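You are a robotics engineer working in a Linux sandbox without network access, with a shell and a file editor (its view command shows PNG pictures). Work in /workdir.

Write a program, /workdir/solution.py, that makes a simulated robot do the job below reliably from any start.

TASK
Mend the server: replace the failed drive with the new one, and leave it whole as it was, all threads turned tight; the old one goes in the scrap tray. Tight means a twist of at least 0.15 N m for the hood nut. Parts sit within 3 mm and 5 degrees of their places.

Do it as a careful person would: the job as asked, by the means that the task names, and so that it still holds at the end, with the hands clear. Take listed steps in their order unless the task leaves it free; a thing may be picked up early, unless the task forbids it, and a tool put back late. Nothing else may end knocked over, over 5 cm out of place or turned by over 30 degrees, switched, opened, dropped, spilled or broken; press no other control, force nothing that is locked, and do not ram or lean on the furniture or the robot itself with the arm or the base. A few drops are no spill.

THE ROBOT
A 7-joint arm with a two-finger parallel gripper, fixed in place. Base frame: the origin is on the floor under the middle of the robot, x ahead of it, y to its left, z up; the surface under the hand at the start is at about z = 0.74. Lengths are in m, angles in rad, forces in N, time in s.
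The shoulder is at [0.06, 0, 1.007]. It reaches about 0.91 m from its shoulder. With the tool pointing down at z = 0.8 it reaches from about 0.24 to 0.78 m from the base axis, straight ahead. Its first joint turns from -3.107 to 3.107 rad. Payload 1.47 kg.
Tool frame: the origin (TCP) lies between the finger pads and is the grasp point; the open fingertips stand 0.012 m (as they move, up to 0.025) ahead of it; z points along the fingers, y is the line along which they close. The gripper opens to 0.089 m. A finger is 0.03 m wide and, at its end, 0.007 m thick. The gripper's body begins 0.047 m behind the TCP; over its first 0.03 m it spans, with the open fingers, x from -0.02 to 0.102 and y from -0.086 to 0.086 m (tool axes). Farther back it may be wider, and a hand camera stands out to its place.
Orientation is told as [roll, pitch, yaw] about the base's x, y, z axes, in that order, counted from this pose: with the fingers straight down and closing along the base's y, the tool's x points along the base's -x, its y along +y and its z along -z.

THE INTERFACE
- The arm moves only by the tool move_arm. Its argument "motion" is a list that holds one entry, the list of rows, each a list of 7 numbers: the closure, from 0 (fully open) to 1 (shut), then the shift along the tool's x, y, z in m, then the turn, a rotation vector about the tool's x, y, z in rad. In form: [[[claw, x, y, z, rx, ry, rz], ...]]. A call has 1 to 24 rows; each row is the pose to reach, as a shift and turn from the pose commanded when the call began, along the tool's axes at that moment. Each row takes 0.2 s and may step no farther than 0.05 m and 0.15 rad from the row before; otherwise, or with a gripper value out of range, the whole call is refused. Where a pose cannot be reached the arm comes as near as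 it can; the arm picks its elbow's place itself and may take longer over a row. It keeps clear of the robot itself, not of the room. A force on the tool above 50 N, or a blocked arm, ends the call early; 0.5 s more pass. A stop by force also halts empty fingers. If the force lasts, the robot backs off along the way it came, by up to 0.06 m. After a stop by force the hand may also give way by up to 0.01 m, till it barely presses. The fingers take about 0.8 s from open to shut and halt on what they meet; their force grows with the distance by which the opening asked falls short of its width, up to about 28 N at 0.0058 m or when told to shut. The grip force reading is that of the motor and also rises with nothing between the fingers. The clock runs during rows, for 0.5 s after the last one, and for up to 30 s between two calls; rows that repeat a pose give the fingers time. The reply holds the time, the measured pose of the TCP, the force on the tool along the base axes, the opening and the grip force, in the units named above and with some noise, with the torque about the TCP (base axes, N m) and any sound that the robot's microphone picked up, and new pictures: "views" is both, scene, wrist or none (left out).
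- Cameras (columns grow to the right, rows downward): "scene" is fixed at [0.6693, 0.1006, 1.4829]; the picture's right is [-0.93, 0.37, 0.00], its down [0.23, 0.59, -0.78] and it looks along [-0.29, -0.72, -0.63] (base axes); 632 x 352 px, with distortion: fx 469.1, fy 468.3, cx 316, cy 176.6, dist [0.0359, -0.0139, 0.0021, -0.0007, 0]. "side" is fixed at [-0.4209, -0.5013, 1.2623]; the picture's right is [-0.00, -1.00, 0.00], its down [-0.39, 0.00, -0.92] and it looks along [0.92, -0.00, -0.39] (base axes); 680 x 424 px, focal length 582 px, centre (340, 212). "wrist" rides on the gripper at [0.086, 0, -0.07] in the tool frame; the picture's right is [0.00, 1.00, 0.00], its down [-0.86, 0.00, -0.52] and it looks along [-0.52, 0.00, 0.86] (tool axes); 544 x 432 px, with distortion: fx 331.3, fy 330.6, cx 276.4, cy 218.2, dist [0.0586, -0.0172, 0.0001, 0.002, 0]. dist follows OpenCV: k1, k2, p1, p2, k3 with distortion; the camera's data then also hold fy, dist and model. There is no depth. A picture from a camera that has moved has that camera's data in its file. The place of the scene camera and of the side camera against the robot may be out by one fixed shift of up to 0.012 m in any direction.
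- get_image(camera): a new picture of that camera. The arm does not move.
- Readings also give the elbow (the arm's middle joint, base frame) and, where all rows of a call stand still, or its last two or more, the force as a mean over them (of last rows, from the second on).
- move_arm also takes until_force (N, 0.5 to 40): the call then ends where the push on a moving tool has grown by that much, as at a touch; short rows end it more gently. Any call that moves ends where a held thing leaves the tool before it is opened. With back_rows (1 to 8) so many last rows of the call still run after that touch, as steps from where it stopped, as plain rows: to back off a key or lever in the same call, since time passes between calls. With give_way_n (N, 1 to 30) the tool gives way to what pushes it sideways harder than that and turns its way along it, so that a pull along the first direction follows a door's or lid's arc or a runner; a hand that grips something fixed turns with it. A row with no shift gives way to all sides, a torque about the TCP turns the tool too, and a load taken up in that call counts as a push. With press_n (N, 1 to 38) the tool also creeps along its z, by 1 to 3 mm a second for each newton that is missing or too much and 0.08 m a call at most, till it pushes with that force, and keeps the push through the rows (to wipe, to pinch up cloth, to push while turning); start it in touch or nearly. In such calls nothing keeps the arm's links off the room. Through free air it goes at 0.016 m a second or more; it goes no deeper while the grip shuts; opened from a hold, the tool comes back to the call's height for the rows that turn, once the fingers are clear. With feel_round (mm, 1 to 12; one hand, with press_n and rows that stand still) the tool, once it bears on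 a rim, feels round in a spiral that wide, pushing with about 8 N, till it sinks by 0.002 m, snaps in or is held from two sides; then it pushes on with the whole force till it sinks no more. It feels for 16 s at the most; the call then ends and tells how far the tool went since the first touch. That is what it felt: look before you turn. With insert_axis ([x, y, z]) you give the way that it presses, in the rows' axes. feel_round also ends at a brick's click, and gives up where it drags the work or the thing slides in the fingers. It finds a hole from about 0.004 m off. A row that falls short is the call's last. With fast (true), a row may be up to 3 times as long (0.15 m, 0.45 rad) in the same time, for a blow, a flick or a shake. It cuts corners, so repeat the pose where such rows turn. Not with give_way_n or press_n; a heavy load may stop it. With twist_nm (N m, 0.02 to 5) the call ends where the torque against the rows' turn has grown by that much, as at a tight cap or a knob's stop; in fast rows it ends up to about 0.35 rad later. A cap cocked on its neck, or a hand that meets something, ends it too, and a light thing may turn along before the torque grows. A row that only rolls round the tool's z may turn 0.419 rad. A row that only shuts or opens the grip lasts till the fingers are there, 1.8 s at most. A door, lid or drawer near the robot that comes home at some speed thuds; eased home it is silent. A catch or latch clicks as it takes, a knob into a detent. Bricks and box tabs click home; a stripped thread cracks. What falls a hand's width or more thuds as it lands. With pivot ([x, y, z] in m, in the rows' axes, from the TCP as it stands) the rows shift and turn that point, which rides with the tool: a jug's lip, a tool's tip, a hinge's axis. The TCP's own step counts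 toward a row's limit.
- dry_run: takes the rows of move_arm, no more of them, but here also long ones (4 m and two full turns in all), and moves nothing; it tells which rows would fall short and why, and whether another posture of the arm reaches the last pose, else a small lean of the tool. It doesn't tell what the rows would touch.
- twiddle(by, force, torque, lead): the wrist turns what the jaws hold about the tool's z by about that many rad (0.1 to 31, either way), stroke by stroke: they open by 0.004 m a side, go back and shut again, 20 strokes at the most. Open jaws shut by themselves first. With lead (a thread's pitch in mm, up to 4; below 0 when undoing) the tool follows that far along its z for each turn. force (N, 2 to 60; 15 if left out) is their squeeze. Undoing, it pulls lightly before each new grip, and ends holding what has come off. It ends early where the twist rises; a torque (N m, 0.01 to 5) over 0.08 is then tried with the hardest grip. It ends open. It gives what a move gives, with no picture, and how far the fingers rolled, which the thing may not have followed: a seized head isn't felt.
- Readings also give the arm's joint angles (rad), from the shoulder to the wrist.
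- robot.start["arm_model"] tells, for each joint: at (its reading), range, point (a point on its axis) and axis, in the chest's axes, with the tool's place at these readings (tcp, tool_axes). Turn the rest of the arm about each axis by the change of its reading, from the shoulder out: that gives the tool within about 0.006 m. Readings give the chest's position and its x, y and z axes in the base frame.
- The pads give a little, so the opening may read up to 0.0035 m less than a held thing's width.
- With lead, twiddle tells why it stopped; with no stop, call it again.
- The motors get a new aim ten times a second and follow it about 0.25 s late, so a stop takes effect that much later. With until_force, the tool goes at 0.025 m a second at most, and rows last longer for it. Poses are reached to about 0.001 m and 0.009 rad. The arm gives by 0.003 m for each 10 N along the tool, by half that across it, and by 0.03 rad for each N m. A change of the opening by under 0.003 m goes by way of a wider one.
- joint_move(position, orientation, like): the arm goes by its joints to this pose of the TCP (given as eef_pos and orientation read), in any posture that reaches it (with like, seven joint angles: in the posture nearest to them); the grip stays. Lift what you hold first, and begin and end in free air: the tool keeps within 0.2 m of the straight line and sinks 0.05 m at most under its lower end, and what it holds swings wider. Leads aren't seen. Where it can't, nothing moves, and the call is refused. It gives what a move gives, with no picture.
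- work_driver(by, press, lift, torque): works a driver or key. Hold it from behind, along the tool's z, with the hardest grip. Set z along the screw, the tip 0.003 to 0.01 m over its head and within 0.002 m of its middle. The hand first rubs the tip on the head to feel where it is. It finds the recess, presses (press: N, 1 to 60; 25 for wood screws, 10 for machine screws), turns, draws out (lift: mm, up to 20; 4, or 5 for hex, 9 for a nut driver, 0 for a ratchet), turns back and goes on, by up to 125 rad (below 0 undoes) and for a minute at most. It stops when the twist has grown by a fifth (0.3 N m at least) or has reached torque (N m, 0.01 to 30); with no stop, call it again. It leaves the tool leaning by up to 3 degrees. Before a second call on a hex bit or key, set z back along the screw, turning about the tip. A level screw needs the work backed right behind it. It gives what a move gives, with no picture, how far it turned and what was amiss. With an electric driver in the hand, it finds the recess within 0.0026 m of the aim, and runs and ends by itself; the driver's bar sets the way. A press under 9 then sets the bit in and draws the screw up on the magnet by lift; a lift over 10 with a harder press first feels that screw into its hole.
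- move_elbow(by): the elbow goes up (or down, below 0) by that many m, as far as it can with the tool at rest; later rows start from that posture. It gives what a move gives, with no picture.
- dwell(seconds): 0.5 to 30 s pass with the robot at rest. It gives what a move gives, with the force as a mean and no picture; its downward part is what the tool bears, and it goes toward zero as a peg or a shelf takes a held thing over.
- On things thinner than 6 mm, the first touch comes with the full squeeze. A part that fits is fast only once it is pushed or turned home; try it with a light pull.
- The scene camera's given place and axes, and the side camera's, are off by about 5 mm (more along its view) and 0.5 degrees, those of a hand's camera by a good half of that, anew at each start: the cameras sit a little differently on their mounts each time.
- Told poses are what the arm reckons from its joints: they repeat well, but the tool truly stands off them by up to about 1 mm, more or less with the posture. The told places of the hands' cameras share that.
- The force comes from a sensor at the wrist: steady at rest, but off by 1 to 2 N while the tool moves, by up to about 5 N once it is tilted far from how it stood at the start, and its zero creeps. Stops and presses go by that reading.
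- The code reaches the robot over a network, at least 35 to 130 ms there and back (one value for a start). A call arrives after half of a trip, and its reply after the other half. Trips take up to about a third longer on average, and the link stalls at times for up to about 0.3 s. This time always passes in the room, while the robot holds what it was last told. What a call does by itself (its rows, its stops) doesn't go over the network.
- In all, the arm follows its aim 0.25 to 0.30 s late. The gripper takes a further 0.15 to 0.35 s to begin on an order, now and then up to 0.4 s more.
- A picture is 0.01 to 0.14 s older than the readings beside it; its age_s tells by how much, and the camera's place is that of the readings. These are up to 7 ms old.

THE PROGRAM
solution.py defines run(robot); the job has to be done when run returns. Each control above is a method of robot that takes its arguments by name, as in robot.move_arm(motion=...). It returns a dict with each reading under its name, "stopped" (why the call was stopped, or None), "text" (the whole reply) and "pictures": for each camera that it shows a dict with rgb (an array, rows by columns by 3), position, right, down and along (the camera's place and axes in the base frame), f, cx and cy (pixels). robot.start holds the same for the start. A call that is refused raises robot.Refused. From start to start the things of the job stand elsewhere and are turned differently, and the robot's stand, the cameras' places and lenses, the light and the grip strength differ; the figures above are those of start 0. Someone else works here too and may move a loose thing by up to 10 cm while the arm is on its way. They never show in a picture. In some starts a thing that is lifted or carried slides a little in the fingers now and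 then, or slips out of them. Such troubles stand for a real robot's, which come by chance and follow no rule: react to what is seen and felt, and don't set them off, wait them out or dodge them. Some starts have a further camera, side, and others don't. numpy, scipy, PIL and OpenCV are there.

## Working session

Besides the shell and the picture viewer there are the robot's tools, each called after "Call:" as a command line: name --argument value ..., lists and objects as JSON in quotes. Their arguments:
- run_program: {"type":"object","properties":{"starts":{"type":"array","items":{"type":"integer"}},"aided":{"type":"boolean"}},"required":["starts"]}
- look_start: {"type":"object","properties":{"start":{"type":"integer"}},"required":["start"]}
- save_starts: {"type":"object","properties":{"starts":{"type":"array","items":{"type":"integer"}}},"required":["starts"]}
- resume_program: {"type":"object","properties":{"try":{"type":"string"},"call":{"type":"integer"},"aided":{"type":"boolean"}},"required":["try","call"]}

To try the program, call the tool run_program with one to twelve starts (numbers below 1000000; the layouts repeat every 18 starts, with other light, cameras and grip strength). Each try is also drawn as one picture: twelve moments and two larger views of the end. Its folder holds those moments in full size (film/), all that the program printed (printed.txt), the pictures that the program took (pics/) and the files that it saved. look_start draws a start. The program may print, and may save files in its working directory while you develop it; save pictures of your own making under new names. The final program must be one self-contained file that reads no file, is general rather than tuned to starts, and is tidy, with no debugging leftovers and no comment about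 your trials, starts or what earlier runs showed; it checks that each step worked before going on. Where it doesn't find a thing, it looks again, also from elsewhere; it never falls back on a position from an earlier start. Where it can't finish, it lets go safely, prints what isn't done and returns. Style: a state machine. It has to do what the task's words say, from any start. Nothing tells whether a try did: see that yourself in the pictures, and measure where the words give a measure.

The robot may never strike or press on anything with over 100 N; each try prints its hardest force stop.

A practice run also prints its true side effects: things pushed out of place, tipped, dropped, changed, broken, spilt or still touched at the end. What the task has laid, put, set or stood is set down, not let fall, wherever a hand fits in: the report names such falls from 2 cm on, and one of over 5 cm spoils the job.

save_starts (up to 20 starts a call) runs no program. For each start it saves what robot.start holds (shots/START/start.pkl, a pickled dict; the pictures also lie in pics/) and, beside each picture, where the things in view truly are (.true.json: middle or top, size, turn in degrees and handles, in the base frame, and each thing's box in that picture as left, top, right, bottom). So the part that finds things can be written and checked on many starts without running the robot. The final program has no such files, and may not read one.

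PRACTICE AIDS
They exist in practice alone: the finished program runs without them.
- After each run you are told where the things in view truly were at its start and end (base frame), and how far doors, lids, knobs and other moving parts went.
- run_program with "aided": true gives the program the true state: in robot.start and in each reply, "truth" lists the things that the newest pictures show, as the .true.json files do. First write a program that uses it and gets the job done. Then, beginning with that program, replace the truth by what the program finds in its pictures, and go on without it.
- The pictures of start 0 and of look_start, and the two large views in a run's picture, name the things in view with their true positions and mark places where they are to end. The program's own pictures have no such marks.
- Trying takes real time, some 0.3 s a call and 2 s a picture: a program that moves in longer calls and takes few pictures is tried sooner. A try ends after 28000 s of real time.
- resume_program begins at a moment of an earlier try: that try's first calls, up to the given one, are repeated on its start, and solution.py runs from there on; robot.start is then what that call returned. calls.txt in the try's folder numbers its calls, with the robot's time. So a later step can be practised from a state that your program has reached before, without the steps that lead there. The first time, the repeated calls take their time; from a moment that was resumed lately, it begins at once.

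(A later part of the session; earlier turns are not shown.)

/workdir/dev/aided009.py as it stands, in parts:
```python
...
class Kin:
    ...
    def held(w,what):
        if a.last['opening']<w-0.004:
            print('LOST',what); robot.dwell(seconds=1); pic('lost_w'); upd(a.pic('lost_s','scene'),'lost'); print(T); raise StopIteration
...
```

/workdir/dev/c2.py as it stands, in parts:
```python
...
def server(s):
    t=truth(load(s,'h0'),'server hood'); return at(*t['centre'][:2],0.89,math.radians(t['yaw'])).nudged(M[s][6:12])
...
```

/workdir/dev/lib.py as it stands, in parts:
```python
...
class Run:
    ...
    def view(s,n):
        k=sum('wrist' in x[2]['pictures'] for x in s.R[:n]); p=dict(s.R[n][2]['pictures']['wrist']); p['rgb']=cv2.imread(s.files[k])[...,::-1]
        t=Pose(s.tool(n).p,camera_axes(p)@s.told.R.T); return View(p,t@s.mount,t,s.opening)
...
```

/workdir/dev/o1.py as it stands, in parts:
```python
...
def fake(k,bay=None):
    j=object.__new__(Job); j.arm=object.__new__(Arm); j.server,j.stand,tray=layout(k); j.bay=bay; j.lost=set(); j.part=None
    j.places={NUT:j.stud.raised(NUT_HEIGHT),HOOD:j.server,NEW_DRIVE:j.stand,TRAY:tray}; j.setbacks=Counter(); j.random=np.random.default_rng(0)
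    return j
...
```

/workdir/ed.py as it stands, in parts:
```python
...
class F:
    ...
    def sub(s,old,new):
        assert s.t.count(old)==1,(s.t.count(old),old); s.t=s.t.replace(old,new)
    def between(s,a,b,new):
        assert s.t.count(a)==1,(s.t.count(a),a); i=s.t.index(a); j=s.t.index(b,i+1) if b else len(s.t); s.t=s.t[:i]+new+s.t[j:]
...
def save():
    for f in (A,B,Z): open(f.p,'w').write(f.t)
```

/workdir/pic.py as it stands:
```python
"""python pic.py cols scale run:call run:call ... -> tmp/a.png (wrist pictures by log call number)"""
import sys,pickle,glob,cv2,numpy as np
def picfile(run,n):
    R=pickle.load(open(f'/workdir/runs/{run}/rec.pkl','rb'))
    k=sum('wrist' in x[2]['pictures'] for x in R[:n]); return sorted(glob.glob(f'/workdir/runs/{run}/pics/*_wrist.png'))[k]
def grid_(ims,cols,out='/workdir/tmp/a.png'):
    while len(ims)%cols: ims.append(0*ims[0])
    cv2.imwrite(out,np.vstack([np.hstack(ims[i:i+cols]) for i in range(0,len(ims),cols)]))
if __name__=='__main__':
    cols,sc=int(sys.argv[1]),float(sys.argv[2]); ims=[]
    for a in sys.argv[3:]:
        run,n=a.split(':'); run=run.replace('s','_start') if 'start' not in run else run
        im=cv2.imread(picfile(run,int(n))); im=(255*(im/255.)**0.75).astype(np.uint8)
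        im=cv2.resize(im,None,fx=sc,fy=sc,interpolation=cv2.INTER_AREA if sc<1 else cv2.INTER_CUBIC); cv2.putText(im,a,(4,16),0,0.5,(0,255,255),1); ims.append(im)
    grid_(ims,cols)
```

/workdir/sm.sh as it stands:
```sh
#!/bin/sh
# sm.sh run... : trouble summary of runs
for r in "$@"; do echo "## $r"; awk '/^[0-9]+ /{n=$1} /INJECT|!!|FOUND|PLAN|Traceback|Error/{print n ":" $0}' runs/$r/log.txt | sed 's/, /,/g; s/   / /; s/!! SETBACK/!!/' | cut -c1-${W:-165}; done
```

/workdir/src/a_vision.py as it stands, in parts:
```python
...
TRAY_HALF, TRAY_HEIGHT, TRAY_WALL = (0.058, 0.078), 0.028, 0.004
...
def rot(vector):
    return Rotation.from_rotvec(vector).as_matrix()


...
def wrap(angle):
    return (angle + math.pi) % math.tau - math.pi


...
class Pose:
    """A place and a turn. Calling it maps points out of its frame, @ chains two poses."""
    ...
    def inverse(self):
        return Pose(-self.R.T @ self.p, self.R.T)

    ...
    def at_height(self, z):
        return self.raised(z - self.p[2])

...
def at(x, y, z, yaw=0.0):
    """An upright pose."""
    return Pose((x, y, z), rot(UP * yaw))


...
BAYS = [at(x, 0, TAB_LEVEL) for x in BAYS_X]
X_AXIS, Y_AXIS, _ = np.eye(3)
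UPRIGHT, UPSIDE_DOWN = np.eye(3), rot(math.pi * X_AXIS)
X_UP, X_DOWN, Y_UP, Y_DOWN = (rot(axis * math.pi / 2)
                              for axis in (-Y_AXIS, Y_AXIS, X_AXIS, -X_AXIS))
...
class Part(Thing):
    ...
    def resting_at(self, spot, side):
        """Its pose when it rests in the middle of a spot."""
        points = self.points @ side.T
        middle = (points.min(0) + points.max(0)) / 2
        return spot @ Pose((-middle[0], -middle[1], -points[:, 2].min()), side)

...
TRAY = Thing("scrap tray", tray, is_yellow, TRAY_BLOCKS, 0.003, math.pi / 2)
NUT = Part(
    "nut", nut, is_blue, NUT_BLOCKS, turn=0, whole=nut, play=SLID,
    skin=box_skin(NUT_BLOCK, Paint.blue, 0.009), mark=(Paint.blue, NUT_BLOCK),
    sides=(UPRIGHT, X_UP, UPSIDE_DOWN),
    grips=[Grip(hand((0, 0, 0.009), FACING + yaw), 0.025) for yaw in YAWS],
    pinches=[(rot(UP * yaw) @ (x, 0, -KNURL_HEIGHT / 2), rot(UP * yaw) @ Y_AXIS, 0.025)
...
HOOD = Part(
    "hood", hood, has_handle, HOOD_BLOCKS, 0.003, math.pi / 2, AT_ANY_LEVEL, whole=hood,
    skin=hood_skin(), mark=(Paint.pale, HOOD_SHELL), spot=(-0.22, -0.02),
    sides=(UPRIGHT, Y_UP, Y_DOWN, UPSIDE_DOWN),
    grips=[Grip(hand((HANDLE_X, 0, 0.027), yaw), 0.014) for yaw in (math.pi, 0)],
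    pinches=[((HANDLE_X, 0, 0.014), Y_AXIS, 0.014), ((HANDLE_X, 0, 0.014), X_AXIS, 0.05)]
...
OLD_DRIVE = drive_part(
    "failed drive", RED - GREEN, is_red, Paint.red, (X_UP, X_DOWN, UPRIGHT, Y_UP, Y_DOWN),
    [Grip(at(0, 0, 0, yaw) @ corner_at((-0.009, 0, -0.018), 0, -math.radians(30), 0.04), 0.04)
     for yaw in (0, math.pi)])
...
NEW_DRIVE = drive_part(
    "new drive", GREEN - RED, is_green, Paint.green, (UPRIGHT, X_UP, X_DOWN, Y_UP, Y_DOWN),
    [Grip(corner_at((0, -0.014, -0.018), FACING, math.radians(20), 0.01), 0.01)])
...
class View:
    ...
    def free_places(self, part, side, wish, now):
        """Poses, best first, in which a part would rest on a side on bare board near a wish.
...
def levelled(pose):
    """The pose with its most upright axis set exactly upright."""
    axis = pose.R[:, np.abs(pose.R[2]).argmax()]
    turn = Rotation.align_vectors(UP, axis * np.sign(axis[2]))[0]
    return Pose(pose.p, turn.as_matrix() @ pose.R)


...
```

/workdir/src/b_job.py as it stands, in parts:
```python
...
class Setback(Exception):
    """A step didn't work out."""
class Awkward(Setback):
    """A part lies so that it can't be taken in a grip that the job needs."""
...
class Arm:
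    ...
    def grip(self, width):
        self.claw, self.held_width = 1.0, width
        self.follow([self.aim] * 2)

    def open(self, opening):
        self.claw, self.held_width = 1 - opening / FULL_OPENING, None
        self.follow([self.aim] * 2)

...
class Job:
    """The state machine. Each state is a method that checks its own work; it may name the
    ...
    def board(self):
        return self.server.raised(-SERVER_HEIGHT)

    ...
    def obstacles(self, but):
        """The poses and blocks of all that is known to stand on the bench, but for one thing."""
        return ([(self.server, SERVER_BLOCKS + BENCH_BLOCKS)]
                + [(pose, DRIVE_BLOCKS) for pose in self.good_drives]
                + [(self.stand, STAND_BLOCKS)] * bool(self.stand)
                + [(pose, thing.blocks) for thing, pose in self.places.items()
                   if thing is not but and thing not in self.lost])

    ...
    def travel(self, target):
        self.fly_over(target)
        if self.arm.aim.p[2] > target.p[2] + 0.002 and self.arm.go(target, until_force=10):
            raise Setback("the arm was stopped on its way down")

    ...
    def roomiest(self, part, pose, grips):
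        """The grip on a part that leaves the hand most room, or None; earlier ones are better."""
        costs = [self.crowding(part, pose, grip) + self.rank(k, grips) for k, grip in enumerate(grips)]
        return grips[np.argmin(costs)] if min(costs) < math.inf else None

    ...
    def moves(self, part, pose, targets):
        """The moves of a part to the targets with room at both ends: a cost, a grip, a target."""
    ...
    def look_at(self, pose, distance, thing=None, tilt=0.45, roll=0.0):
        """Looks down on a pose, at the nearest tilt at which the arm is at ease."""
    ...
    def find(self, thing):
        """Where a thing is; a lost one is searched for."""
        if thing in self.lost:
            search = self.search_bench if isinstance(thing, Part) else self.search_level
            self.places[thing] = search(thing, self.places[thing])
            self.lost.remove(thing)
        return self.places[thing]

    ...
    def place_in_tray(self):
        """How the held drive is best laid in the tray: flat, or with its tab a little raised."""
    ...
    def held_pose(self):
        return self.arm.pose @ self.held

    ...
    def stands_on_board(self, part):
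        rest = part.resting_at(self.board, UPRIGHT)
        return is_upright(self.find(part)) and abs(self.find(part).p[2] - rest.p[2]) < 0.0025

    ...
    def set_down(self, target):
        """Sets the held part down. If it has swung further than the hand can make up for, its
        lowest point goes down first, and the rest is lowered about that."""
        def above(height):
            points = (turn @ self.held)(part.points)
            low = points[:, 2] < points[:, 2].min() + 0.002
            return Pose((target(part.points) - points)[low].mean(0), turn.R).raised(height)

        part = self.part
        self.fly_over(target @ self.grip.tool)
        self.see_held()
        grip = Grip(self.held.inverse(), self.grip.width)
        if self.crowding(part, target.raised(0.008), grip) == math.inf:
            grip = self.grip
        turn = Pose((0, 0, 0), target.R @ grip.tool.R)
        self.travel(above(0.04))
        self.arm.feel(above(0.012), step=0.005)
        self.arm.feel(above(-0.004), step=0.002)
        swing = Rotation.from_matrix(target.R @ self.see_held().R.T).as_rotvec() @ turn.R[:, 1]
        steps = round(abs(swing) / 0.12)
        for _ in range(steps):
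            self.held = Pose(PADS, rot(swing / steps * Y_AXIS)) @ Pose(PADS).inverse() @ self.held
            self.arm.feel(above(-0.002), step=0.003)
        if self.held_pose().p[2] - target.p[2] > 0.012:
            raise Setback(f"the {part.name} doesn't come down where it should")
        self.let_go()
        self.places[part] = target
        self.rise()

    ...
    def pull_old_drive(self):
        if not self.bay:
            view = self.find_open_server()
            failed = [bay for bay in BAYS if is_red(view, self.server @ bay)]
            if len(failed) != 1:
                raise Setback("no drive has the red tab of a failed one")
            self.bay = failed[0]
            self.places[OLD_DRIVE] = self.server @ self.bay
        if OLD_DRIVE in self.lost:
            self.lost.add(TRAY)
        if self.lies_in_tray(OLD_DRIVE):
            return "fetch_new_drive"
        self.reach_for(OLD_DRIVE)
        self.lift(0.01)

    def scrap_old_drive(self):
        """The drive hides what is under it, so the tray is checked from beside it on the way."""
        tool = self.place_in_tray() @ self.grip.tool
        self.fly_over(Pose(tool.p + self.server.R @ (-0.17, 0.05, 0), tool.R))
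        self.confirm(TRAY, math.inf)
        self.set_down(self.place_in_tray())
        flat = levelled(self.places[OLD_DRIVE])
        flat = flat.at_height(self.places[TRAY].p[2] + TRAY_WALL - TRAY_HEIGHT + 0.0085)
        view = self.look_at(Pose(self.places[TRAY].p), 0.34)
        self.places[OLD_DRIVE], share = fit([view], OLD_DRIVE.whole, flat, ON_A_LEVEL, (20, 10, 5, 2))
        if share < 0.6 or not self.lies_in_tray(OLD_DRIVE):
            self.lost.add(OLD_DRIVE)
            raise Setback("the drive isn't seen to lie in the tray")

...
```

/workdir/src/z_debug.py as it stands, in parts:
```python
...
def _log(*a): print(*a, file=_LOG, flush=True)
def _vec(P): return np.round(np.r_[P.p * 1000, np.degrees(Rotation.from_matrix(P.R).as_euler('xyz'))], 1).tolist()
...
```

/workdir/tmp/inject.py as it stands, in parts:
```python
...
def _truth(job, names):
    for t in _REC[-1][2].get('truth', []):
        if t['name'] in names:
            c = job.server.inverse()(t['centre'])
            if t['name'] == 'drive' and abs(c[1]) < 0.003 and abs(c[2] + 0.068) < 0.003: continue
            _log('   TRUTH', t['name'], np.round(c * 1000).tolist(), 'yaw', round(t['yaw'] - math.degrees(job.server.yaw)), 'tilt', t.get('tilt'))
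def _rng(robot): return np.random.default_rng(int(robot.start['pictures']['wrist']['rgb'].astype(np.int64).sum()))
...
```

```bash
cd /workdir; cat > tmp/e1.py <<'EOF'
from ed import *
B.sub('''        if OLD_DRIVE in self.lost:
            self.lost.add(TRAY)
''','''        self.lost.add(TRAY)
''')
B.between('''    def scrap_old_drive(self):''','''        flat = levelled(''','''    def scrap_old_drive(self):
        try:
            self.set_down(self.place_in_tray())
        finally:
            self.lost.add(TRAY)
        tray = self.find(TRAY)
''')
B.sub('''flat.at_height(self.places[TRAY].p[2] + TRAY_WALL''','''flat.at_height(tray.p[2] + TRAY_WALL''')
B.sub('''        view = self.look_at(Pose(self.places[TRAY].p), 0.34)
''','''        view = self.look_at(tray, 0.3)
''')
B.sub('''        if self.held_pose().p[2] - target.p[2] > 0.012:
            raise Setback(f"the {part.name} doesn't come down''','''        if self.held_pose()(part.points)[:, 2].min() - target(part.points)[:, 2].min() > 0.01:
            raise Setback(f"the {part.name} doesn't come down''')
save()
EOF
PYTHONPATH=. python tmp/e1.py; grep -n "def scrap_old_drive" -A16 src/b_job.py; cat tmp/inject.py | head -5
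```

```text
698:    def scrap_old_drive(self):
699-        try:
700-            self.set_down(self.place_in_tray())
701-        finally:
702-            self.lost.add(TRAY)
703-        tray = self.find(TRAY)
704-        flat = levelled(self.places[OLD_DRIVE])
705-        flat = flat.at_height(tray.p[2] + TRAY_WALL - TRAY_HEIGHT + 0.0085)
706-        view = self.look_at(tray, 0.3)
707-        self.places[OLD_DRIVE], share = fit([view], OLD_DRIVE.whole, flat, ON_A_LEVEL, (20, 10, 5, 2))
708-        if share < 0.6 or not self.lies_in_tray(OLD_DRIVE):
709-            self.lost.add(OLD_DRIVE)
710-            raise Setback("the drive isn't seen to lie in the tray")
711-
712-    def fetch_new_drive(self):
713-        offset = (self.server @ self.bay).nudge_to(self.find(NEW_DRIVE))
714-        if (np.abs(offset) < (0.005, 0.005, 0.02, 0.1, 0.1, 0.2)).all():

# ---- injected drops: _PLAN maps a state name to the carried distance at which the fingers open
_PLAN = {}; _CUR = {'state': None, 'dist': 0.0}
_move0 = Arm.move
def _move(self, poses, **o):
```

```bash
cd /workdir; sed -i '703s/tray = /rim = /; 705s/(tray\.p/(rim.p/; 706s/(tray,/(rim,/' src/b_job.py; cat > tmp/exp_drag.py <<'EOF'
_run0 = run
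class _End(BaseException): pass
def _end(self):
    _truth(self, ['drive', 'failed drive', 'hood nut']); raise _End()
def _dump(job, pose):
    tool = pose @ job.held.inverse(); job.travel(tool); _log('   INJECT dump', job.part.name, _vec(job.server.inverse() @ pose))
    job.arm.open(min(job.grip.width + 0.03, 0.089)); job.robot.dwell(seconds=1); raise Setback("the part isn't in the fingers")
def _once(name, f):
    g = getattr(Job, name)
    def h(self, *a):
        setattr(Job, name, g); return f(self, g, *a)
    setattr(Job, name, h)
def _force_drag(tilt):
    def reach(self, g, part, *a):
        self.find(part); raise Awkward(part)
    def plan(self, g, *a): return None
    def drag(self, g, part, pose):
        r = self.rank; self.rank = lambda k, c: r(k, c) + 5 * (len(c) == 60 and k // 12 != tilt)
        try: return g(self, part, pose)
        finally: del self.rank
    _once('reach_for', reach); _once('plan_move', plan); _once('plan_drag', drag)
def run(robot):
    g = _rng(robot); mode = _MODES[g.integers(len(_MODES))]; tilt = int(g.integers(4)); print('mode', mode, 'tilt', tilt)
    def nut_(self, f):
        _force_drag(tilt); self.stands_on_board = lambda p: p is NUT and self.setbacks['lift_awkward_part'] and Job.stands_on_board(self, p)
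        _dump(self, self.board @ Pose((0.13, -0.12, 0.05), rot(X_AXIS * g.choice([0, 0.9]))) @ at(0, 0, 0, wrap(self.held_pose().yaw - self.server.yaw) * 0 ) @ self.grip.tool.inverse() @ NUT.grips[0].tool @ Pose((0, 0, 0)) if 0 else
              self.board @ Pose((0.13, -0.12, 0.05), rot(X_AXIS * g.choice([0, 0.9]))) @ NUT.grips[0].tool @ self.held)
    def old_(self, f):
        if g.random() < 0.6: _force_drag(tilt)
        R = self.server.R.T @ self.place_in_tray().R
        _dump(self, OLD_DRIVE.resting_at(self.board @ at(g.uniform(-0.02, 0.06), -0.135, 0.02, g.choice([-1.2, 1.2])), R))
    def new_(self, f):
        _dump(self, self.board @ at(g.uniform(0.0, 0.06), -0.14, 0.11, g.choice([-1.3, 1.3])) @ Pose((0, 0, 0), rot(X_AXIS * 0.3) @ rot(Y_AXIS * g.choice([-0.6, 0.6, 0.15]))) @ Pose((0, 0, 0.02)))
    if mode == 'nut': _once('park_nut', nut_); Job.lift_hood = _end
    if mode == 'old': _once('scrap_old_drive', old_); Job.fetch_new_drive = _end
    if mode == 'new': _once('insert_new_drive', new_); Job.fetch_hood = _end
    try: _run0(robot)
    except _End: print('REACHED END')
_MODES = ['nut', 'old', 'new']
EOF
python - <<'EOF'
t=open('/workdir/tmp/exp_drag.py').read()
i=t.index("        _dump(self, self.board @ Pose((0.13"); j=t.index("              self.board @ Pose((0.13")
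open('/workdir/tmp/exp_drag.py','w').write(t[:i]+"        _dump(self, "+t[j:].lstrip())
EOF
./build.sh "tmp/inject.py tmp/exp_drag.py"
```

```text
1845 solution.py
```

Call:
run_program --starts '[58,59,60,61,62,63,64,65,66]' --aided true

```text
start 58: the program ran to its end; ended at 808 s after 302 calls; force stops 0; side effects: none; picture: runs/035_start58/film.png
truly, at the start (base frame, m): server hood middle [0.406, -0.406, 0.879], turned -135.0 degrees; drive middle [0.314, -0.554, 0.81], turned -135.0 degrees; hood nut middle [0.363, -0.448, 0.899], turned -135.0 degrees; scrap tray top [0.151, -0.561, 0.752], turned -45.0 degrees; server middle [0.406, -0.406, 0.825], turned -135.0 degrees; brown work board middle [0.392, -0.392, 0.761], turned -135.0 degrees
truly, at the end (base frame, m): server hood middle [0.547, -0.236, 0.779], turned -136.0 degrees; drive middle [0.448, -0.364, 0.822], turned -135.0 degrees; drive middle [0.428, -0.384, 0.822], turned -135.0 degrees; drive middle [0.407, -0.405, 0.822], turned -135.0 degrees; drive middle [0.387, -0.425, 0.822], turned -135.0 degrees; hood nut middle [0.229, -0.442, 0.757], turned 166.0 degrees; failed drive middle [0.155, -0.566, 0.76], turned 141.0 degrees; scrap tray top [0.151, -0.562, 0.752], turned -45.0 degrees; server middle [0.406, -0.406, 0.825], turned -135.0 degrees; brown work board middle [0.392, -0.392, 0.761], turned -135.0 degrees; scrap tray middle [0.151, -0.562, 0.762], turned -45.0 degrees; leaflet middle [0.543, -0.684, 0.873], turned -129.0 degrees
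mode new tilt 2
Trying to lift the hood off: the part isn't in the fingers
Trying to put it in the empty bay: the part isn't in the fingers
Trying to fetch the new drive: the new drive lies awkwardly
Trying to fetch the new drive: the new drive lies awkwardly
Trying to fetch the new drive: the new drive lies awkwardly
REACHED END

start 59: the program ran to its end; ended at 304 s after 70 calls; force stops 0; side effects: none; picture: runs/035_start59/film.png
truly, at the start (base frame, m): server hood middle [0.441, -0.512, 0.879], turned -135.0 degrees; drive middle [0.349, -0.661, 0.81], turned -135.0 degrees; hood nut middle [0.399, -0.554, 0.899], turned -135.0 degrees; scrap tray top [0.187, -0.668, 0.752], turned -45.0 degrees; server middle [0.441, -0.512, 0.825], turned -135.0 degrees
truly, at the end (base frame, m): server hood middle [0.441, -0.512, 0.879], turned -135.0 degrees; drive middle [0.349, -0.661, 0.81], turned -135.0 degrees; hood nut middle [0.269, -0.496, 0.757], turned -132.0 degrees; scrap tray top [0.187, -0.668, 0.752], turned -45.0 degrees; server middle [0.441, -0.512, 0.825], turned -135.0 degrees; brown work board middle [0.427, -0.498, 0.761], turned -135.0 degrees; scrap tray middle [0.187, -0.668, 0.762], turned -45.0 degrees
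mode nut tilt 3
Trying to put the nut aside: the part isn't in the fingers
Trying to unscrew the hood nut: the nut lies awkwardly
Trying to draw that part into the open: the arm doesn't reach
REACHED END

start 60: the program ran to its end; ended at 305 s after 71 calls; force stops 0; side effects: none; picture: runs/035_start60/film.png
truly, at the start (base frame, m): server hood middle [0.477, -0.477, 0.879], turned -135.0 degrees; drive middle [0.385, -0.625, 0.81], turned -135.0 degrees; hood nut middle [0.434, -0.519, 0.899], turned -135.0 degrees; scrap tray top [0.222, -0.632, 0.752], turned -45.0 degrees
truly, at the end (base frame, m): server hood middle [0.477, -0.477, 0.879], turned -135.0 degrees; drive middle [0.385, -0.625, 0.81], turned -135.0 degrees; hood nut middle [0.314, -0.5, 0.757], turned -159.0 degrees; scrap tray top [0.222, -0.632, 0.752], turned -45.0 degrees; server middle [0.477, -0.477, 0.825], turned -135.0 degrees; brown work board middle [0.462, -0.463, 0.761], turned -135.0 degrees; scrap tray middle [0.222, -0.632, 0.762], turned -45.0 degrees
mode nut tilt 1
Trying to put the nut aside: the part isn't in the fingers
Trying to unscrew the hood nut: the nut lies awkwardly
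Trying to draw that part into the open: the arm doesn't reach
REACHED END

start 61: the program ran to its end; ended at 627 s after 232 calls; force stops 0; side effects: none; picture: runs/035_start61/film.png
truly, at the start (base frame, m): server hood middle [0.441, -0.371, 0.879], turned -135.0 degrees; drive middle [0.349, -0.519, 0.81], turned -135.0 degrees; hood nut middle [0.399, -0.413, 0.899], turned -135.0 degrees; scrap tray top [0.187, -0.526, 0.752], turned -45.0 degrees; scrap tray middle [0.187, -0.526, 0.762], turned -45.0 degrees
truly, at the end (base frame, m): server hood middle [0.441, -0.37, 0.879], turned -135.0 degrees; drive middle [0.349, -0.519, 0.81], turned -135.0 degrees; hood nut middle [0.264, -0.407, 0.757], turned -59.0 degrees; scrap tray top [0.187, -0.526, 0.752], turned -45.0 degrees; server middle [0.441, -0.37, 0.825], turned -135.0 degrees; brown work board middle [0.427, -0.356, 0.761], turned -135.0 degrees; scrap tray middle [0.187, -0.526, 0.762], turned -45.0 degrees
mode nut tilt 2
Trying to put the nut aside: the part isn't in the fingers
Trying to unscrew the hood nut: the nut lies awkwardly
Trying to draw that part into the open: the arm doesn't reach
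Trying to unscrew the hood nut: the nut lies awkwardly
Trying to set that part down better: the part isn't in the fingers
Trying to unscrew the hood nut: the nut lies awkwardly
Trying to unscrew the hood nut: the nut lies awkwardly
Trying to unscrew the hood nut: the nut lies awkwardly
REACHED END

start 62: the program ran to its end; ended at 490 s after 156 calls; force stops 0; side effects: none; picture: runs/035_start62/film.png
truly, at the start (base frame, m): server hood middle [0.441, -0.441, 0.879], turned -135.0 degrees; drive middle [0.349, -0.59, 0.81], turned -135.0 degrees; hood nut middle [0.399, -0.484, 0.899], turned -135.0 degrees; scrap tray top [0.318, -0.679, 0.752], turned 136.0 degrees; scrap tray middle [0.318, -0.679, 0.762], turned 136.0 degrees; server middle [0.441, -0.441, 0.825], turned -135.0 degrees; brown work board middle [0.427, -0.427, 0.761], turned -135.0 degrees
truly, at the end (base frame, m): server hood middle [0.583, -0.271, 0.779], turned -135.0 degrees; drive middle [0.484, -0.399, 0.822], turned -135.0 degrees; drive middle [0.463, -0.419, 0.822], turned -135.0 degrees; drive middle [0.349, -0.59, 0.81], turned -135.0 degrees; drive middle [0.422, -0.46, 0.822], turned -135.0 degrees; hood nut middle [0.264, -0.476, 0.757], turned 163.0 degrees; failed drive middle [0.32, -0.679, 0.76], turned 68.0 degrees; scrap tray top [0.318, -0.679, 0.752], turned 136.0 degrees; scrap tray middle [0.318, -0.679, 0.762], turned 136.0 degrees; server middle [0.441, -0.441, 0.825], turned -135.0 degrees; brown work board middle [0.427, -0.427, 0.761], turned -135.0 degrees
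mode old tilt 3
Trying to lay it in the scrap tray: the part isn't in the fingers
Trying to pull the failed drive: the failed drive lies awkwardly
REACHED END

start 63: the program ran to its end; ended at 307 s after 71 calls; force stops 0; side effects: none; picture: runs/035_start63/film.png
truly, at the start (base frame, m): server hood middle [0.477, -0.477, 0.879], turned -135.0 degrees; drive middle [0.385, -0.625, 0.81], turned -135.0 degrees; hood nut middle [0.434, -0.519, 0.899], turned -135.0 degrees; scrap tray top [0.222, -0.632, 0.752], turned -45.0 degrees; server middle [0.476, -0.477, 0.825], turned -135.0 degrees; brown work board middle [0.462, -0.463, 0.761], turned -135.0 degrees
truly, at the end (base frame, m): server hood middle [0.476, -0.477, 0.879], turned -135.0 degrees; drive middle [0.385, -0.625, 0.81], turned -135.0 degrees; hood nut middle [0.312, -0.499, 0.757], turned -169.0 degrees; scrap tray top [0.216, -0.64, 0.752], turned -43.0 degrees; server middle [0.476, -0.477, 0.825], turned -135.0 degrees; brown work board middle [0.462, -0.463, 0.761], turned -135.0 degrees; scrap tray middle [0.216, -0.64, 0.762], turned -43.0 degrees
mode nut tilt 2
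Trying to put the nut aside: the part isn't in the fingers
Trying to unscrew the hood nut: the nut lies awkwardly
Trying to draw that part into the open: the arm doesn't reach
REACHED END

start 64: the program ran to its end; ended at 1178 s after 431 calls; force stops 0; side effects: none; picture: runs/035_start64/film.png
truly, at the start (base frame, m): server hood middle [0.477, -0.406, 0.879], turned -135.0 degrees; drive middle [0.385, -0.554, 0.81], turned -135.0 degrees; hood nut middle [0.434, -0.448, 0.899], turned -135.0 degrees; scrap tray top [0.222, -0.561, 0.752], turned -45.0 degrees; scrap tray middle [0.222, -0.561, 0.762], turned -45.0 degrees
truly, at the end (base frame, m): server hood middle [0.619, -0.236, 0.779], turned -135.0 degrees; drive middle [0.519, -0.363, 0.822], turned -135.0 degrees; drive middle [0.499, -0.384, 0.822], turned -135.0 degrees; drive middle [0.434, -0.272, 0.756], turned -66.0 degrees; drive middle [0.458, -0.425, 0.822], turned -135.0 degrees; hood nut middle [0.3, -0.441, 0.757], turned 165.0 degrees; failed drive middle [0.223, -0.563, 0.76], turned 150.0 degrees; scrap tray top [0.222, -0.561, 0.752], turned -45.0 degrees; server middle [0.477, -0.406, 0.825], turned -135.0 degrees; brown work board middle [0.462, -0.392, 0.761], turned -135.0 degrees
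mode new tilt 3
Trying to put it in the empty bay: the part isn't in the fingers
Trying to fetch the new drive: the new drive lies awkwardly
Trying to fetch the new drive: the new drive lies awkwardly
Trying to fetch the new drive: the new drive lies awkwardly
Trying to fetch the new drive: the new drive lies awkwardly
Trying to fetch the new drive: the new drive lies awkwardly
Trying to fetch the new drive: the new drive lies awkwardly
Trying to fetch the new drive: the new drive lies awkwardly
Trying to fetch the new drive: the new drive lies awkwardly
Trying to fetch the new drive: the new drive lies awkwardly
Trying to fetch the new drive: the new drive lies awkwardly
Not done: fetch the new drive; put it in the empty bay; press the drives home; fetch the hood; put the hood back on; fetch the nut; set it on the stud; screw it down; turn it tight

start 65: the program ran to its end; ended at 683 s after 239 calls; force stops 0; side effects: none; picture: runs/035_start65/film.png
truly, at the start (base frame, m): server hood middle [0.512, -0.441, 0.879], turned -135.0 degrees; drive middle [0.42, -0.59, 0.81], turned -135.0 degrees; hood nut middle [0.469, -0.484, 0.899], turned -135.0 degrees; scrap tray top [0.257, -0.597, 0.752], turned -45.0 degrees; server middle [0.512, -0.441, 0.825], turned -135.0 degrees; scrap tray middle [0.257, -0.597, 0.762], turned -45.0 degrees; brown work board middle [0.498, -0.427, 0.761], turned -135.0 degrees
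truly, at the end (base frame, m): server hood middle [0.654, -0.274, 0.779], turned -135.0 degrees; drive middle [0.554, -0.399, 0.822], turned -135.0 degrees; drive middle [0.534, -0.419, 0.822], turned -135.0 degrees; drive middle [0.513, -0.44, 0.822], turned -135.0 degrees; drive middle [0.493, -0.46, 0.822], turned -135.0 degrees; hood nut middle [0.335, -0.476, 0.757], turned 165.0 degrees; failed drive middle [0.258, -0.598, 0.76], turned 150.0 degrees; scrap tray top [0.257, -0.597, 0.752], turned -45.0 degrees; server middle [0.512, -0.441, 0.825], turned -135.0 degrees; brown work board middle [0.498, -0.427, 0.761], turned -135.0 degrees; scrap tray middle [0.257, -0.597, 0.762], turned -45.0 degrees; leaflet middle [0.704, -0.715, 0.873], turned -135.0 degrees
mode new tilt 3
Trying to put it in the empty bay: the part isn't in the fingers
Trying to fetch the new drive: the new drive lies awkwardly
Trying to fetch the new drive: the new drive lies awkwardly
REACHED END

start 66: the program ran to its end; ended at 530 s after 163 calls; force stops 0; side effects: none; picture: runs/035_start66/film.png
truly, at the start (base frame, m): server hood middle [0.406, -0.477, 0.879], turned -135.0 degrees; drive middle [0.314, -0.625, 0.81], turned -135.0 degrees; hood nut middle [0.363, -0.519, 0.899], turned -135.0 degrees; scrap tray top [0.151, -0.632, 0.752], turned -45.0 degrees; server middle [0.406, -0.477, 0.825], turned -135.0 degrees; brown work board middle [0.392, -0.463, 0.761], turned -135.0 degrees; scrap tray middle [0.151, -0.632, 0.762], turned -45.0 degrees
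truly, at the end (base frame, m): server hood middle [0.549, -0.309, 0.779], turned -135.0 degrees; drive middle [0.448, -0.434, 0.822], turned -135.0 degrees; drive middle [0.428, -0.455, 0.822], turned -135.0 degrees; drive middle [0.314, -0.625, 0.81], turned -135.0 degrees; drive middle [0.387, -0.496, 0.822], turned -135.0 degrees; hood nut middle [0.228, -0.512, 0.757], turned 133.0 degrees; failed drive middle [0.153, -0.633, 0.76], turned -94.0 degrees; scrap tray top [0.151, -0.632, 0.752], turned -45.0 degrees; scrap tray middle [0.151, -0.632, 0.762], turned -45.0 degrees; server middle [0.406, -0.477, 0.825], turned -135.0 degrees; brown work board middle [0.392, -0.463, 0.761], turned -135.0 degrees
mode old tilt 0
Trying to put the nut aside: the part isn't in the fingers
Trying to put the hood aside: the part isn't in the fingers
Trying to lay it in the scrap tray: the part isn't in the fingers
Trying to pull the failed drive: the failed drive lies awkwardly
Trying to draw that part into the open: the arm doesn't reach
REACHED END
```

```bash
cd /workdir; W=125 ./sm.sh 035_start59 035_start61 035_start62 035_start63 035_start66 035_start58 035_start65 035_start64 | grep -v "awkwardly\|in the fingers" | cut -c1-125 | head -70; awk '/PLAN drag/{c=1} /doesn.t reach/{c=0} c' runs/035_start63/log.txt | sed -e "s/{'until_force': \([0-9]*\)}/uf\1/; s/, /,/g" | cut -c1-330 | tail -4
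```

```text
## 035_start59
37: INJECT dump nut [130.0,-120.0,-92.0,0.0,0.0,0.0]
50: FOUND nut 0.90 tilt 0 yaw 0 [131,-119,-132] ('err',[1,0,1],'true tilt',0)
54: PLAN drag ('yaw -90 tilt -60',[43.0,25.0,0.0])
60:!! drag_awkward_part the arm doesn't reach
70: FOUND nut 0.90 tilt 0 yaw 0 [110,-133,-132] ('err',[0,0,1],'true tilt',0)
## 035_start61
38: INJECT dump nut [130.0,-120.0,-92.0,51.6,0.0,0.0]
51: FOUND nut 0.89 tilt 0 yaw -60 [130,-99,-132] ('err',[1,0,1],'true tilt',0)
56: PLAN drag ('yaw 0 tilt -45',[50.0,-0.0,0.0])
62:!! drag_awkward_part the arm doesn't reach
73: FOUND nut 0.76 tilt 180 yaw 89 [140,-97,-127] ('err',[0,-1,3],'true tilt',47)
77: PLAN 108 ('w',0.025,'pick','yaw -90 tilt -62','place','yaw -180 tilt 28',[96.0,-140.0,-129.0],90,'mid') 22s
102: FOUND nut 0.92 tilt 180 yaw -30 [165,-21,-133] ('err',[0,0,0],'true tilt',180)
108: PLAN 108 ('w',0.025,'pick','yaw -90 tilt -44','place','yaw -29 tilt -44',[150.0,-100.0,-142.0],180,'mid') 17s
145: FOUND nut 0.90 tilt 180 yaw 120 [147,-99,-132] ('err',[0,1,1],'true tilt',180)
151: PLAN 108 ('w',0.025,'pick','yaw 120 tilt 29','place','yaw -150 tilt -60',[158.0,-95.0,-129.0],90,'mid') 14s
189: FOUND nut 0.81 tilt 90 yaw -149 [151,-102,-129] ('err',[0,0,0],'true tilt',90)
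195: PLAN 108 ('w',0.025,'pick','yaw -149 tilt 29','place','yaw -150 tilt -60',[150.0,-100.0,-124.0],0,'goal') 2s
232: FOUND nut 0.92 tilt 0 yaw -59 [151,-99,-133] ('err',[1,0,0],'true tilt',0)
## 035_start62
86: INJECT dump failed drive [-0.4,-158.6,-88.7,0.0,78.0,-157.4]
101: FOUND failed drive 0.84 tilt 90 yaw -157 [48,-141,-133] ('err',[0,1,1],'true tilt',90)
103: PLAN drag ('yaw 0 tilt -60',[25.0,-43.0,0.0])
126: FOUND failed drive 0.84 tilt 90 yaw -157 [48,-141,-133] ('err',[0,1,1],'true tilt',90)
## 035_start63
37: INJECT dump nut [130.0,-120.0,-92.0,51.6,0.0,0.0]
50: FOUND nut 0.88 tilt 0 yaw -90 [133,-100,-133] ('err',[0,0,0],'true tilt',0)
55: PLAN drag ('yaw -59 tilt -45',[50.0,-0.0,0.0])
61:!! drag_awkward_part the arm doesn't reach
71: FOUND nut 0.89 tilt 0 yaw -30 [133,-100,-132] ('err',[0,-1,1],'true tilt',0)
## 035_start66
51: FOUND nut 0.91 tilt 0 yaw 90 [151,-100,-132] ('err',[0,0,1],'true tilt',0)
79: FOUND hood 1.00 tilt 0 yaw 0 [-220,-19,-110] ('err',[0,0,1],'true tilt',0)
95: INJECT dump failed drive [-14.1,-157.0,-88.7,-0.0,78.0,-158.7]
112: FOUND failed drive 0.82 tilt 90 yaw -159 [34,-138,-133] ('err',[0,0,1],'true tilt',90)
114: PLAN drag ('yaw 0 tilt 0',[25.0,-43.0,0.0])
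121:!! drag_awkward_part the arm doesn't reach
134: FOUND failed drive 0.83 tilt 90 yaw -159 [-19,-133,-133] ('err',[0,0,1],'true tilt',90)
## 035_start58
72: FOUND hood 1.00 tilt 6 yaw 1 [-3,7,0] ('err',[0,0,1],'true tilt',6)
139: INJECT dump new drive [17.6,-130.4,-16.2,20.5,-32.6,-85.9]
154: FOUND new drive 0.84 tilt 90 yaw -54 [23,-125,-133] ('err',[0,-1,1],'true tilt',90)
156: PLAN 156 ('w',0.076,'pick','yaw 125 tilt 14','place','yaw 120 tilt 14',[-6.0,-76.0,-133.0],90,'mid') 8s
187: FOUND new drive 0.85 tilt 90 yaw -60 [24,-130,-134] ('err',[1,-1,1],'true tilt',90)
189: PLAN 162 ('w',0.076,'pick','yaw 119 tilt 14','place','yaw -29 tilt 14',[124.0,-161.0,-133.0],90,'mid') 7s
220: FOUND new drive 0.82 tilt 90 yaw 149 [70,-129,-133] ('err',[0,-1,2],'true tilt',90)
222: PLAN 156 ('w',0.076,'pick','yaw -30 tilt -44','place','yaw 150 tilt 44',[70.0,-125.0,-18.0],0,'goal') 1s
255: FOUND new drive 0.69 tilt 0 yaw -30 [71,-125,-81] ('err',[0,-1,-1],'true tilt',0)
## 035_start65
110: INJECT dump new drive [27.9,-130.4,-16.2,20.5,32.6,85.9]
123: FOUND new drive 0.83 tilt 90 yaw 53 [24,-119,-132] ('err',[1,0,2],'true tilt',90)
125: PLAN 142 ('w',0.076,'pick','yaw 53 tilt 29','place','yaw 0 tilt 29',[-13.0,-130.0,-133.0],90,'mid') 6s
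159: FOUND new drive 0.85 tilt 90 yaw 0 [-83,-128,-132] ('err',[0,0,2],'true tilt',90)
161: PLAN 144 ('w',0.04,'pick','yaw 0 tilt -45','place','yaw 29 tilt 45',[90.0,-125.0,-18.0],0,'goal') 1s
192: FOUND new drive 0.74 tilt 0 yaw 29 [90,-124,-80] ('err',[0,0,0],'true tilt',0)
## 035_start64
112: INJECT dump new drive [21.6,-130.4,-16.2,20.5,-32.6,-85.9]
126: FOUND new drive 0.85 tilt 90 yaw -53 [24,-117,-133] ('err',[0,-1,1],'true tilt',90)
128: PLAN 154 ('w',0.076,'pick','yaw -53 tilt -29','place','yaw -90 tilt -29',[80.0,-63.0,-133.0],90,'mid') 8s
159: FOUND new drive 0.81 tilt 90 yaw -89 [79,-124,-133] ('err',[0,0,1],'true tilt',90)
161: PLAN 156 ('w',0.076,'pick','yaw -89 tilt -29','place','yaw -150 tilt -29',[-11.0,-94.0,-133.0],90,'mid') 4s
191: FOUND new drive 0.82 tilt 90 yaw -149 [-65,-124,-133] ('err',[0,-1,1],'true tilt',90)
193: PLAN 152 ('w',0.076,'pick','yaw 30 tilt 29','place','yaw 29 tilt 29',[-11.0,-94.0,-133.0],90,'mid') 6s
223: FOUND new drive 0.81 tilt 90 yaw -150 [-64,-124,-132] ('err',[0,0,2],'true tilt',90)
225: PLAN 152 ('w',0.076,'pick','yaw 29 tilt 0','place','yaw 30 tilt 0',[-11.0,-94.0,-133.0],90,'mid') 6s
258: FOUND new drive 0.82 tilt 90 yaw -149 [-66,-125,-133] ('err',[0,-1,1],'true tilt',90)
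260: PLAN 146 ('w',0.076,'pick','yaw -149 tilt -14','place','yaw -150 tilt -14',[-11.0,-94.0,-133.0],90,'mid') 6s
292: FOUND new drive 0.82 tilt 90 yaw -150 [-65,-124,-132] ('err',[0,0,2],'true tilt',90)
294: PLAN 156 ('w',0.076,'pick','yaw -150 tilt -14','place','yaw -150 tilt -14',[-11.0,-94.0,-133.0],90,'mid') 6s
58 move 8 uf10 285.9 [0.3056,-0.4979,0.836] [0.001,0.798,2.88] F [-0.3,-0.1,0.0] w 0.0 J [-1.5,0.3,0.2,-2.2] 
59 move 18 uf4 289.7 [0.305,-0.4979,0.7937] [0.001,0.798,2.88] F [-0.3,0.1,0.5] w 0.0 J [-1.5,0.5,0.2,-2.3] stopped in row 16: FORCE
60 move 5 uf4 290.8 [0.3049,-0.4979,0.7937] [0.001,0.798,2.88] F [-0.3,-0.2,0.4] w 0.0 J [-1.5,0.5,0.2,-2.3] stopped in row 3: FORCE
61 move 14 {'press_n': 5} 294.1 [0.2695,-0.5328,0.7758] [0.001,0.798,2.88] F [0.1,-0.1,-0.3] w 0.0 J [-1.5,0.6,0.2,-2.3] 
```

```bash
cd /workdir; cat > dev/o4.py <<'EOF'
exec(open('/workdir/dev/o2.py').read().split("\nif __name__")[0])
def tilt(P): return round(math.degrees(math.acos(np.clip(P.R[2,2],-1,1))))
def setup(name,n,bay=2):
    r=Run(name); S=r.server; j=fake(int(name.split('s')[1])%18,BAYS[bay]); j.server=S
    j.places[HOOD]=HOOD.resting_at(j.board@at(*HOOD.spot,0),UPRIGHT); j.places[NUT]=NUT.resting_at(j.board@at(*NUT.spot,0),UPRIGHT)
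    return r,S,j
if __name__=='__main__':
  r,S,j=setup('035s64',193); part=NEW_DRIVE; v=r.view(193); v.screens+=j.obstacles(part)
  for side in (X_UP,X_DOWN):
    P=part.resting_at(j.board@at(-0.063,-0.124,0,math.radians(-149)),side); print('origin',vec(S.inverse()@P)[:3])
    places=sum([v.free_places(part,s,j.board@at(*part.spot,0),P) for s in part.sides],[])
    goals=[p for p in places if j.roomiest(part,p,part.grips)]
    print(len(places),'goals',[(*np.round(vec(S.inverse()@p))[[0,1,5]].astype(int).tolist(),) for p in goals])
    a=[p for p in places if any(j.moves(part,P,[p]))]; b=[p for p in places if any(j.moves(part,p,goals))]
    f=lambda L:[(*np.round(S.inverse()(p((0,0,-0.062)))*1000)[:2].astype(int).tolist(),round(math.degrees(wrap(p.yaw-S.yaw))),int(round(p.R[2,0]))) for p in L]
    print('reachable',len(a),f(a)[:14]); print('onward',len(b),f(b)[:20])
EOF
python dev/o4.py; python pic.py 2 1 035s64:193 035s64:186
```

```text
origin [-9.9, -92.1, -133.5]
156 goals [(85, -125, 30), (70, -125, -30), (80, -135, 60), (60, -115, -60), (90, -125, 0), (80, -135, -120), (85, -125, -150), (70, -150, -90), (70, -150, 90), (60, -115, 120), (25, -125, 30), (35, -100, -90), (35, -100, 90), (20, -115, 60), (10, -125, -30), (0, -115, -60), (30, -125, 0), (20, -115, -120), (25, -125, -150), (150, -45, -90), (150, -45, 90), (0, -115, 120), (10, -125, 150), (-35, -125, 30), (165, -50, 60), (-50, -125, -30), (170, -145, -60), (165, -50, -120), (115, -30, 0), (-35, -125, -150), (170, -145, 120), (-50, -125, 150)]
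reachable 11 [(40, -125, 0, 1), (80, -125, -90, 1), (55, -125, -30, 1), (55, -120, -150, 1), (20, -125, -90, 1), (-5, -120, -30, 1), (-5, -120, -150, 1), (-65, -125, -150, 1), (-40, -125, -90, 1), (-65, -125, -30, 1), (-80, -125, -180, 1)]
onward 128 [(85, -125, 30, 0), (70, -125, -30, 0), (80, -135, 60, 0), (60, -115, -60, 0), (90, -125, 0, 0), (80, -135, -120, 0), (85, -125, -150, 0), (70, -150, -90, 0), (70, -150, 90, 0), (60, -115, 120, 0), (70, -125, 150, 0), (25, -125, 30, 0), (35, -100, -90, 0), (35, -100, 90, 0), (20, -115, 60, 0), (10, -125, -30, 0), (0, -115, -60, 0), (30, -125, 0, 0), (20, -115, -120, 0), (90, -125, -180, 0)]
origin [-116.1, -155.9, -133.5]
156 goals [(85, -125, 30), (70, -125, -30), (80, -135, 60), (60, -115, -60), (90, -125, 0), (80, -135, -120), (85, -125, -150), (70, -150, -90), (70, -150, 90), (60, -115, 120), (25, -125, 30), (35, -100, -90), (35, -100, 90), (20, -115, 60), (10, -125, -30), (0, -115, -60), (30, -125, 0), (20, -115, -120), (25, -125, -150), (150, -45, -90), (150, -45, 90), (0, -115, 120), (10, -125, 150), (-35, -125, 30), (165, -50, 60), (-50, -125, -30), (170, -145, -60), (165, -50, -120), (115, -30, 0), (-35, -125, -150), (170, -145, 120), (-50, -125, 150)]
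reachable 47 [(85, -125, 30, 0), (70, -125, -30, 0), (80, -135, 60, 0), (60, -115, -60, 0), (90, -125, 0, 0), (80, -135, -120, 0), (85, -125, -150, 0), (70, -150, -90, 0), (60, -115, 120, 0), (70, -125, 150, 0), (25, -125, 30, 0), (35, -100, -90, 0), (35, -100, 90, 0), (20, -115, 60, 0)]
onward 128 [(85, -125, 30, 0), (70, -125, -30, 0), (80, -135, 60, 0), (60, -115, -60, 0), (90, -125, 0, 0), (80, -135, -120, 0), (85, -125, -150, 0), (70, -150, -90, 0), (70, -150, 90, 0), (60, -115, 120, 0), (70, -125, 150, 0), (25, -125, 30, 0), (35, -100, -90, 0), (35, -100, 90, 0), (20, -115, 60, 0), (10, -125, -30, 0), (0, -115, -60, 0), (30, -125, 0, 0), (20, -115, -120, 0), (90, -125, -180, 0)]
```

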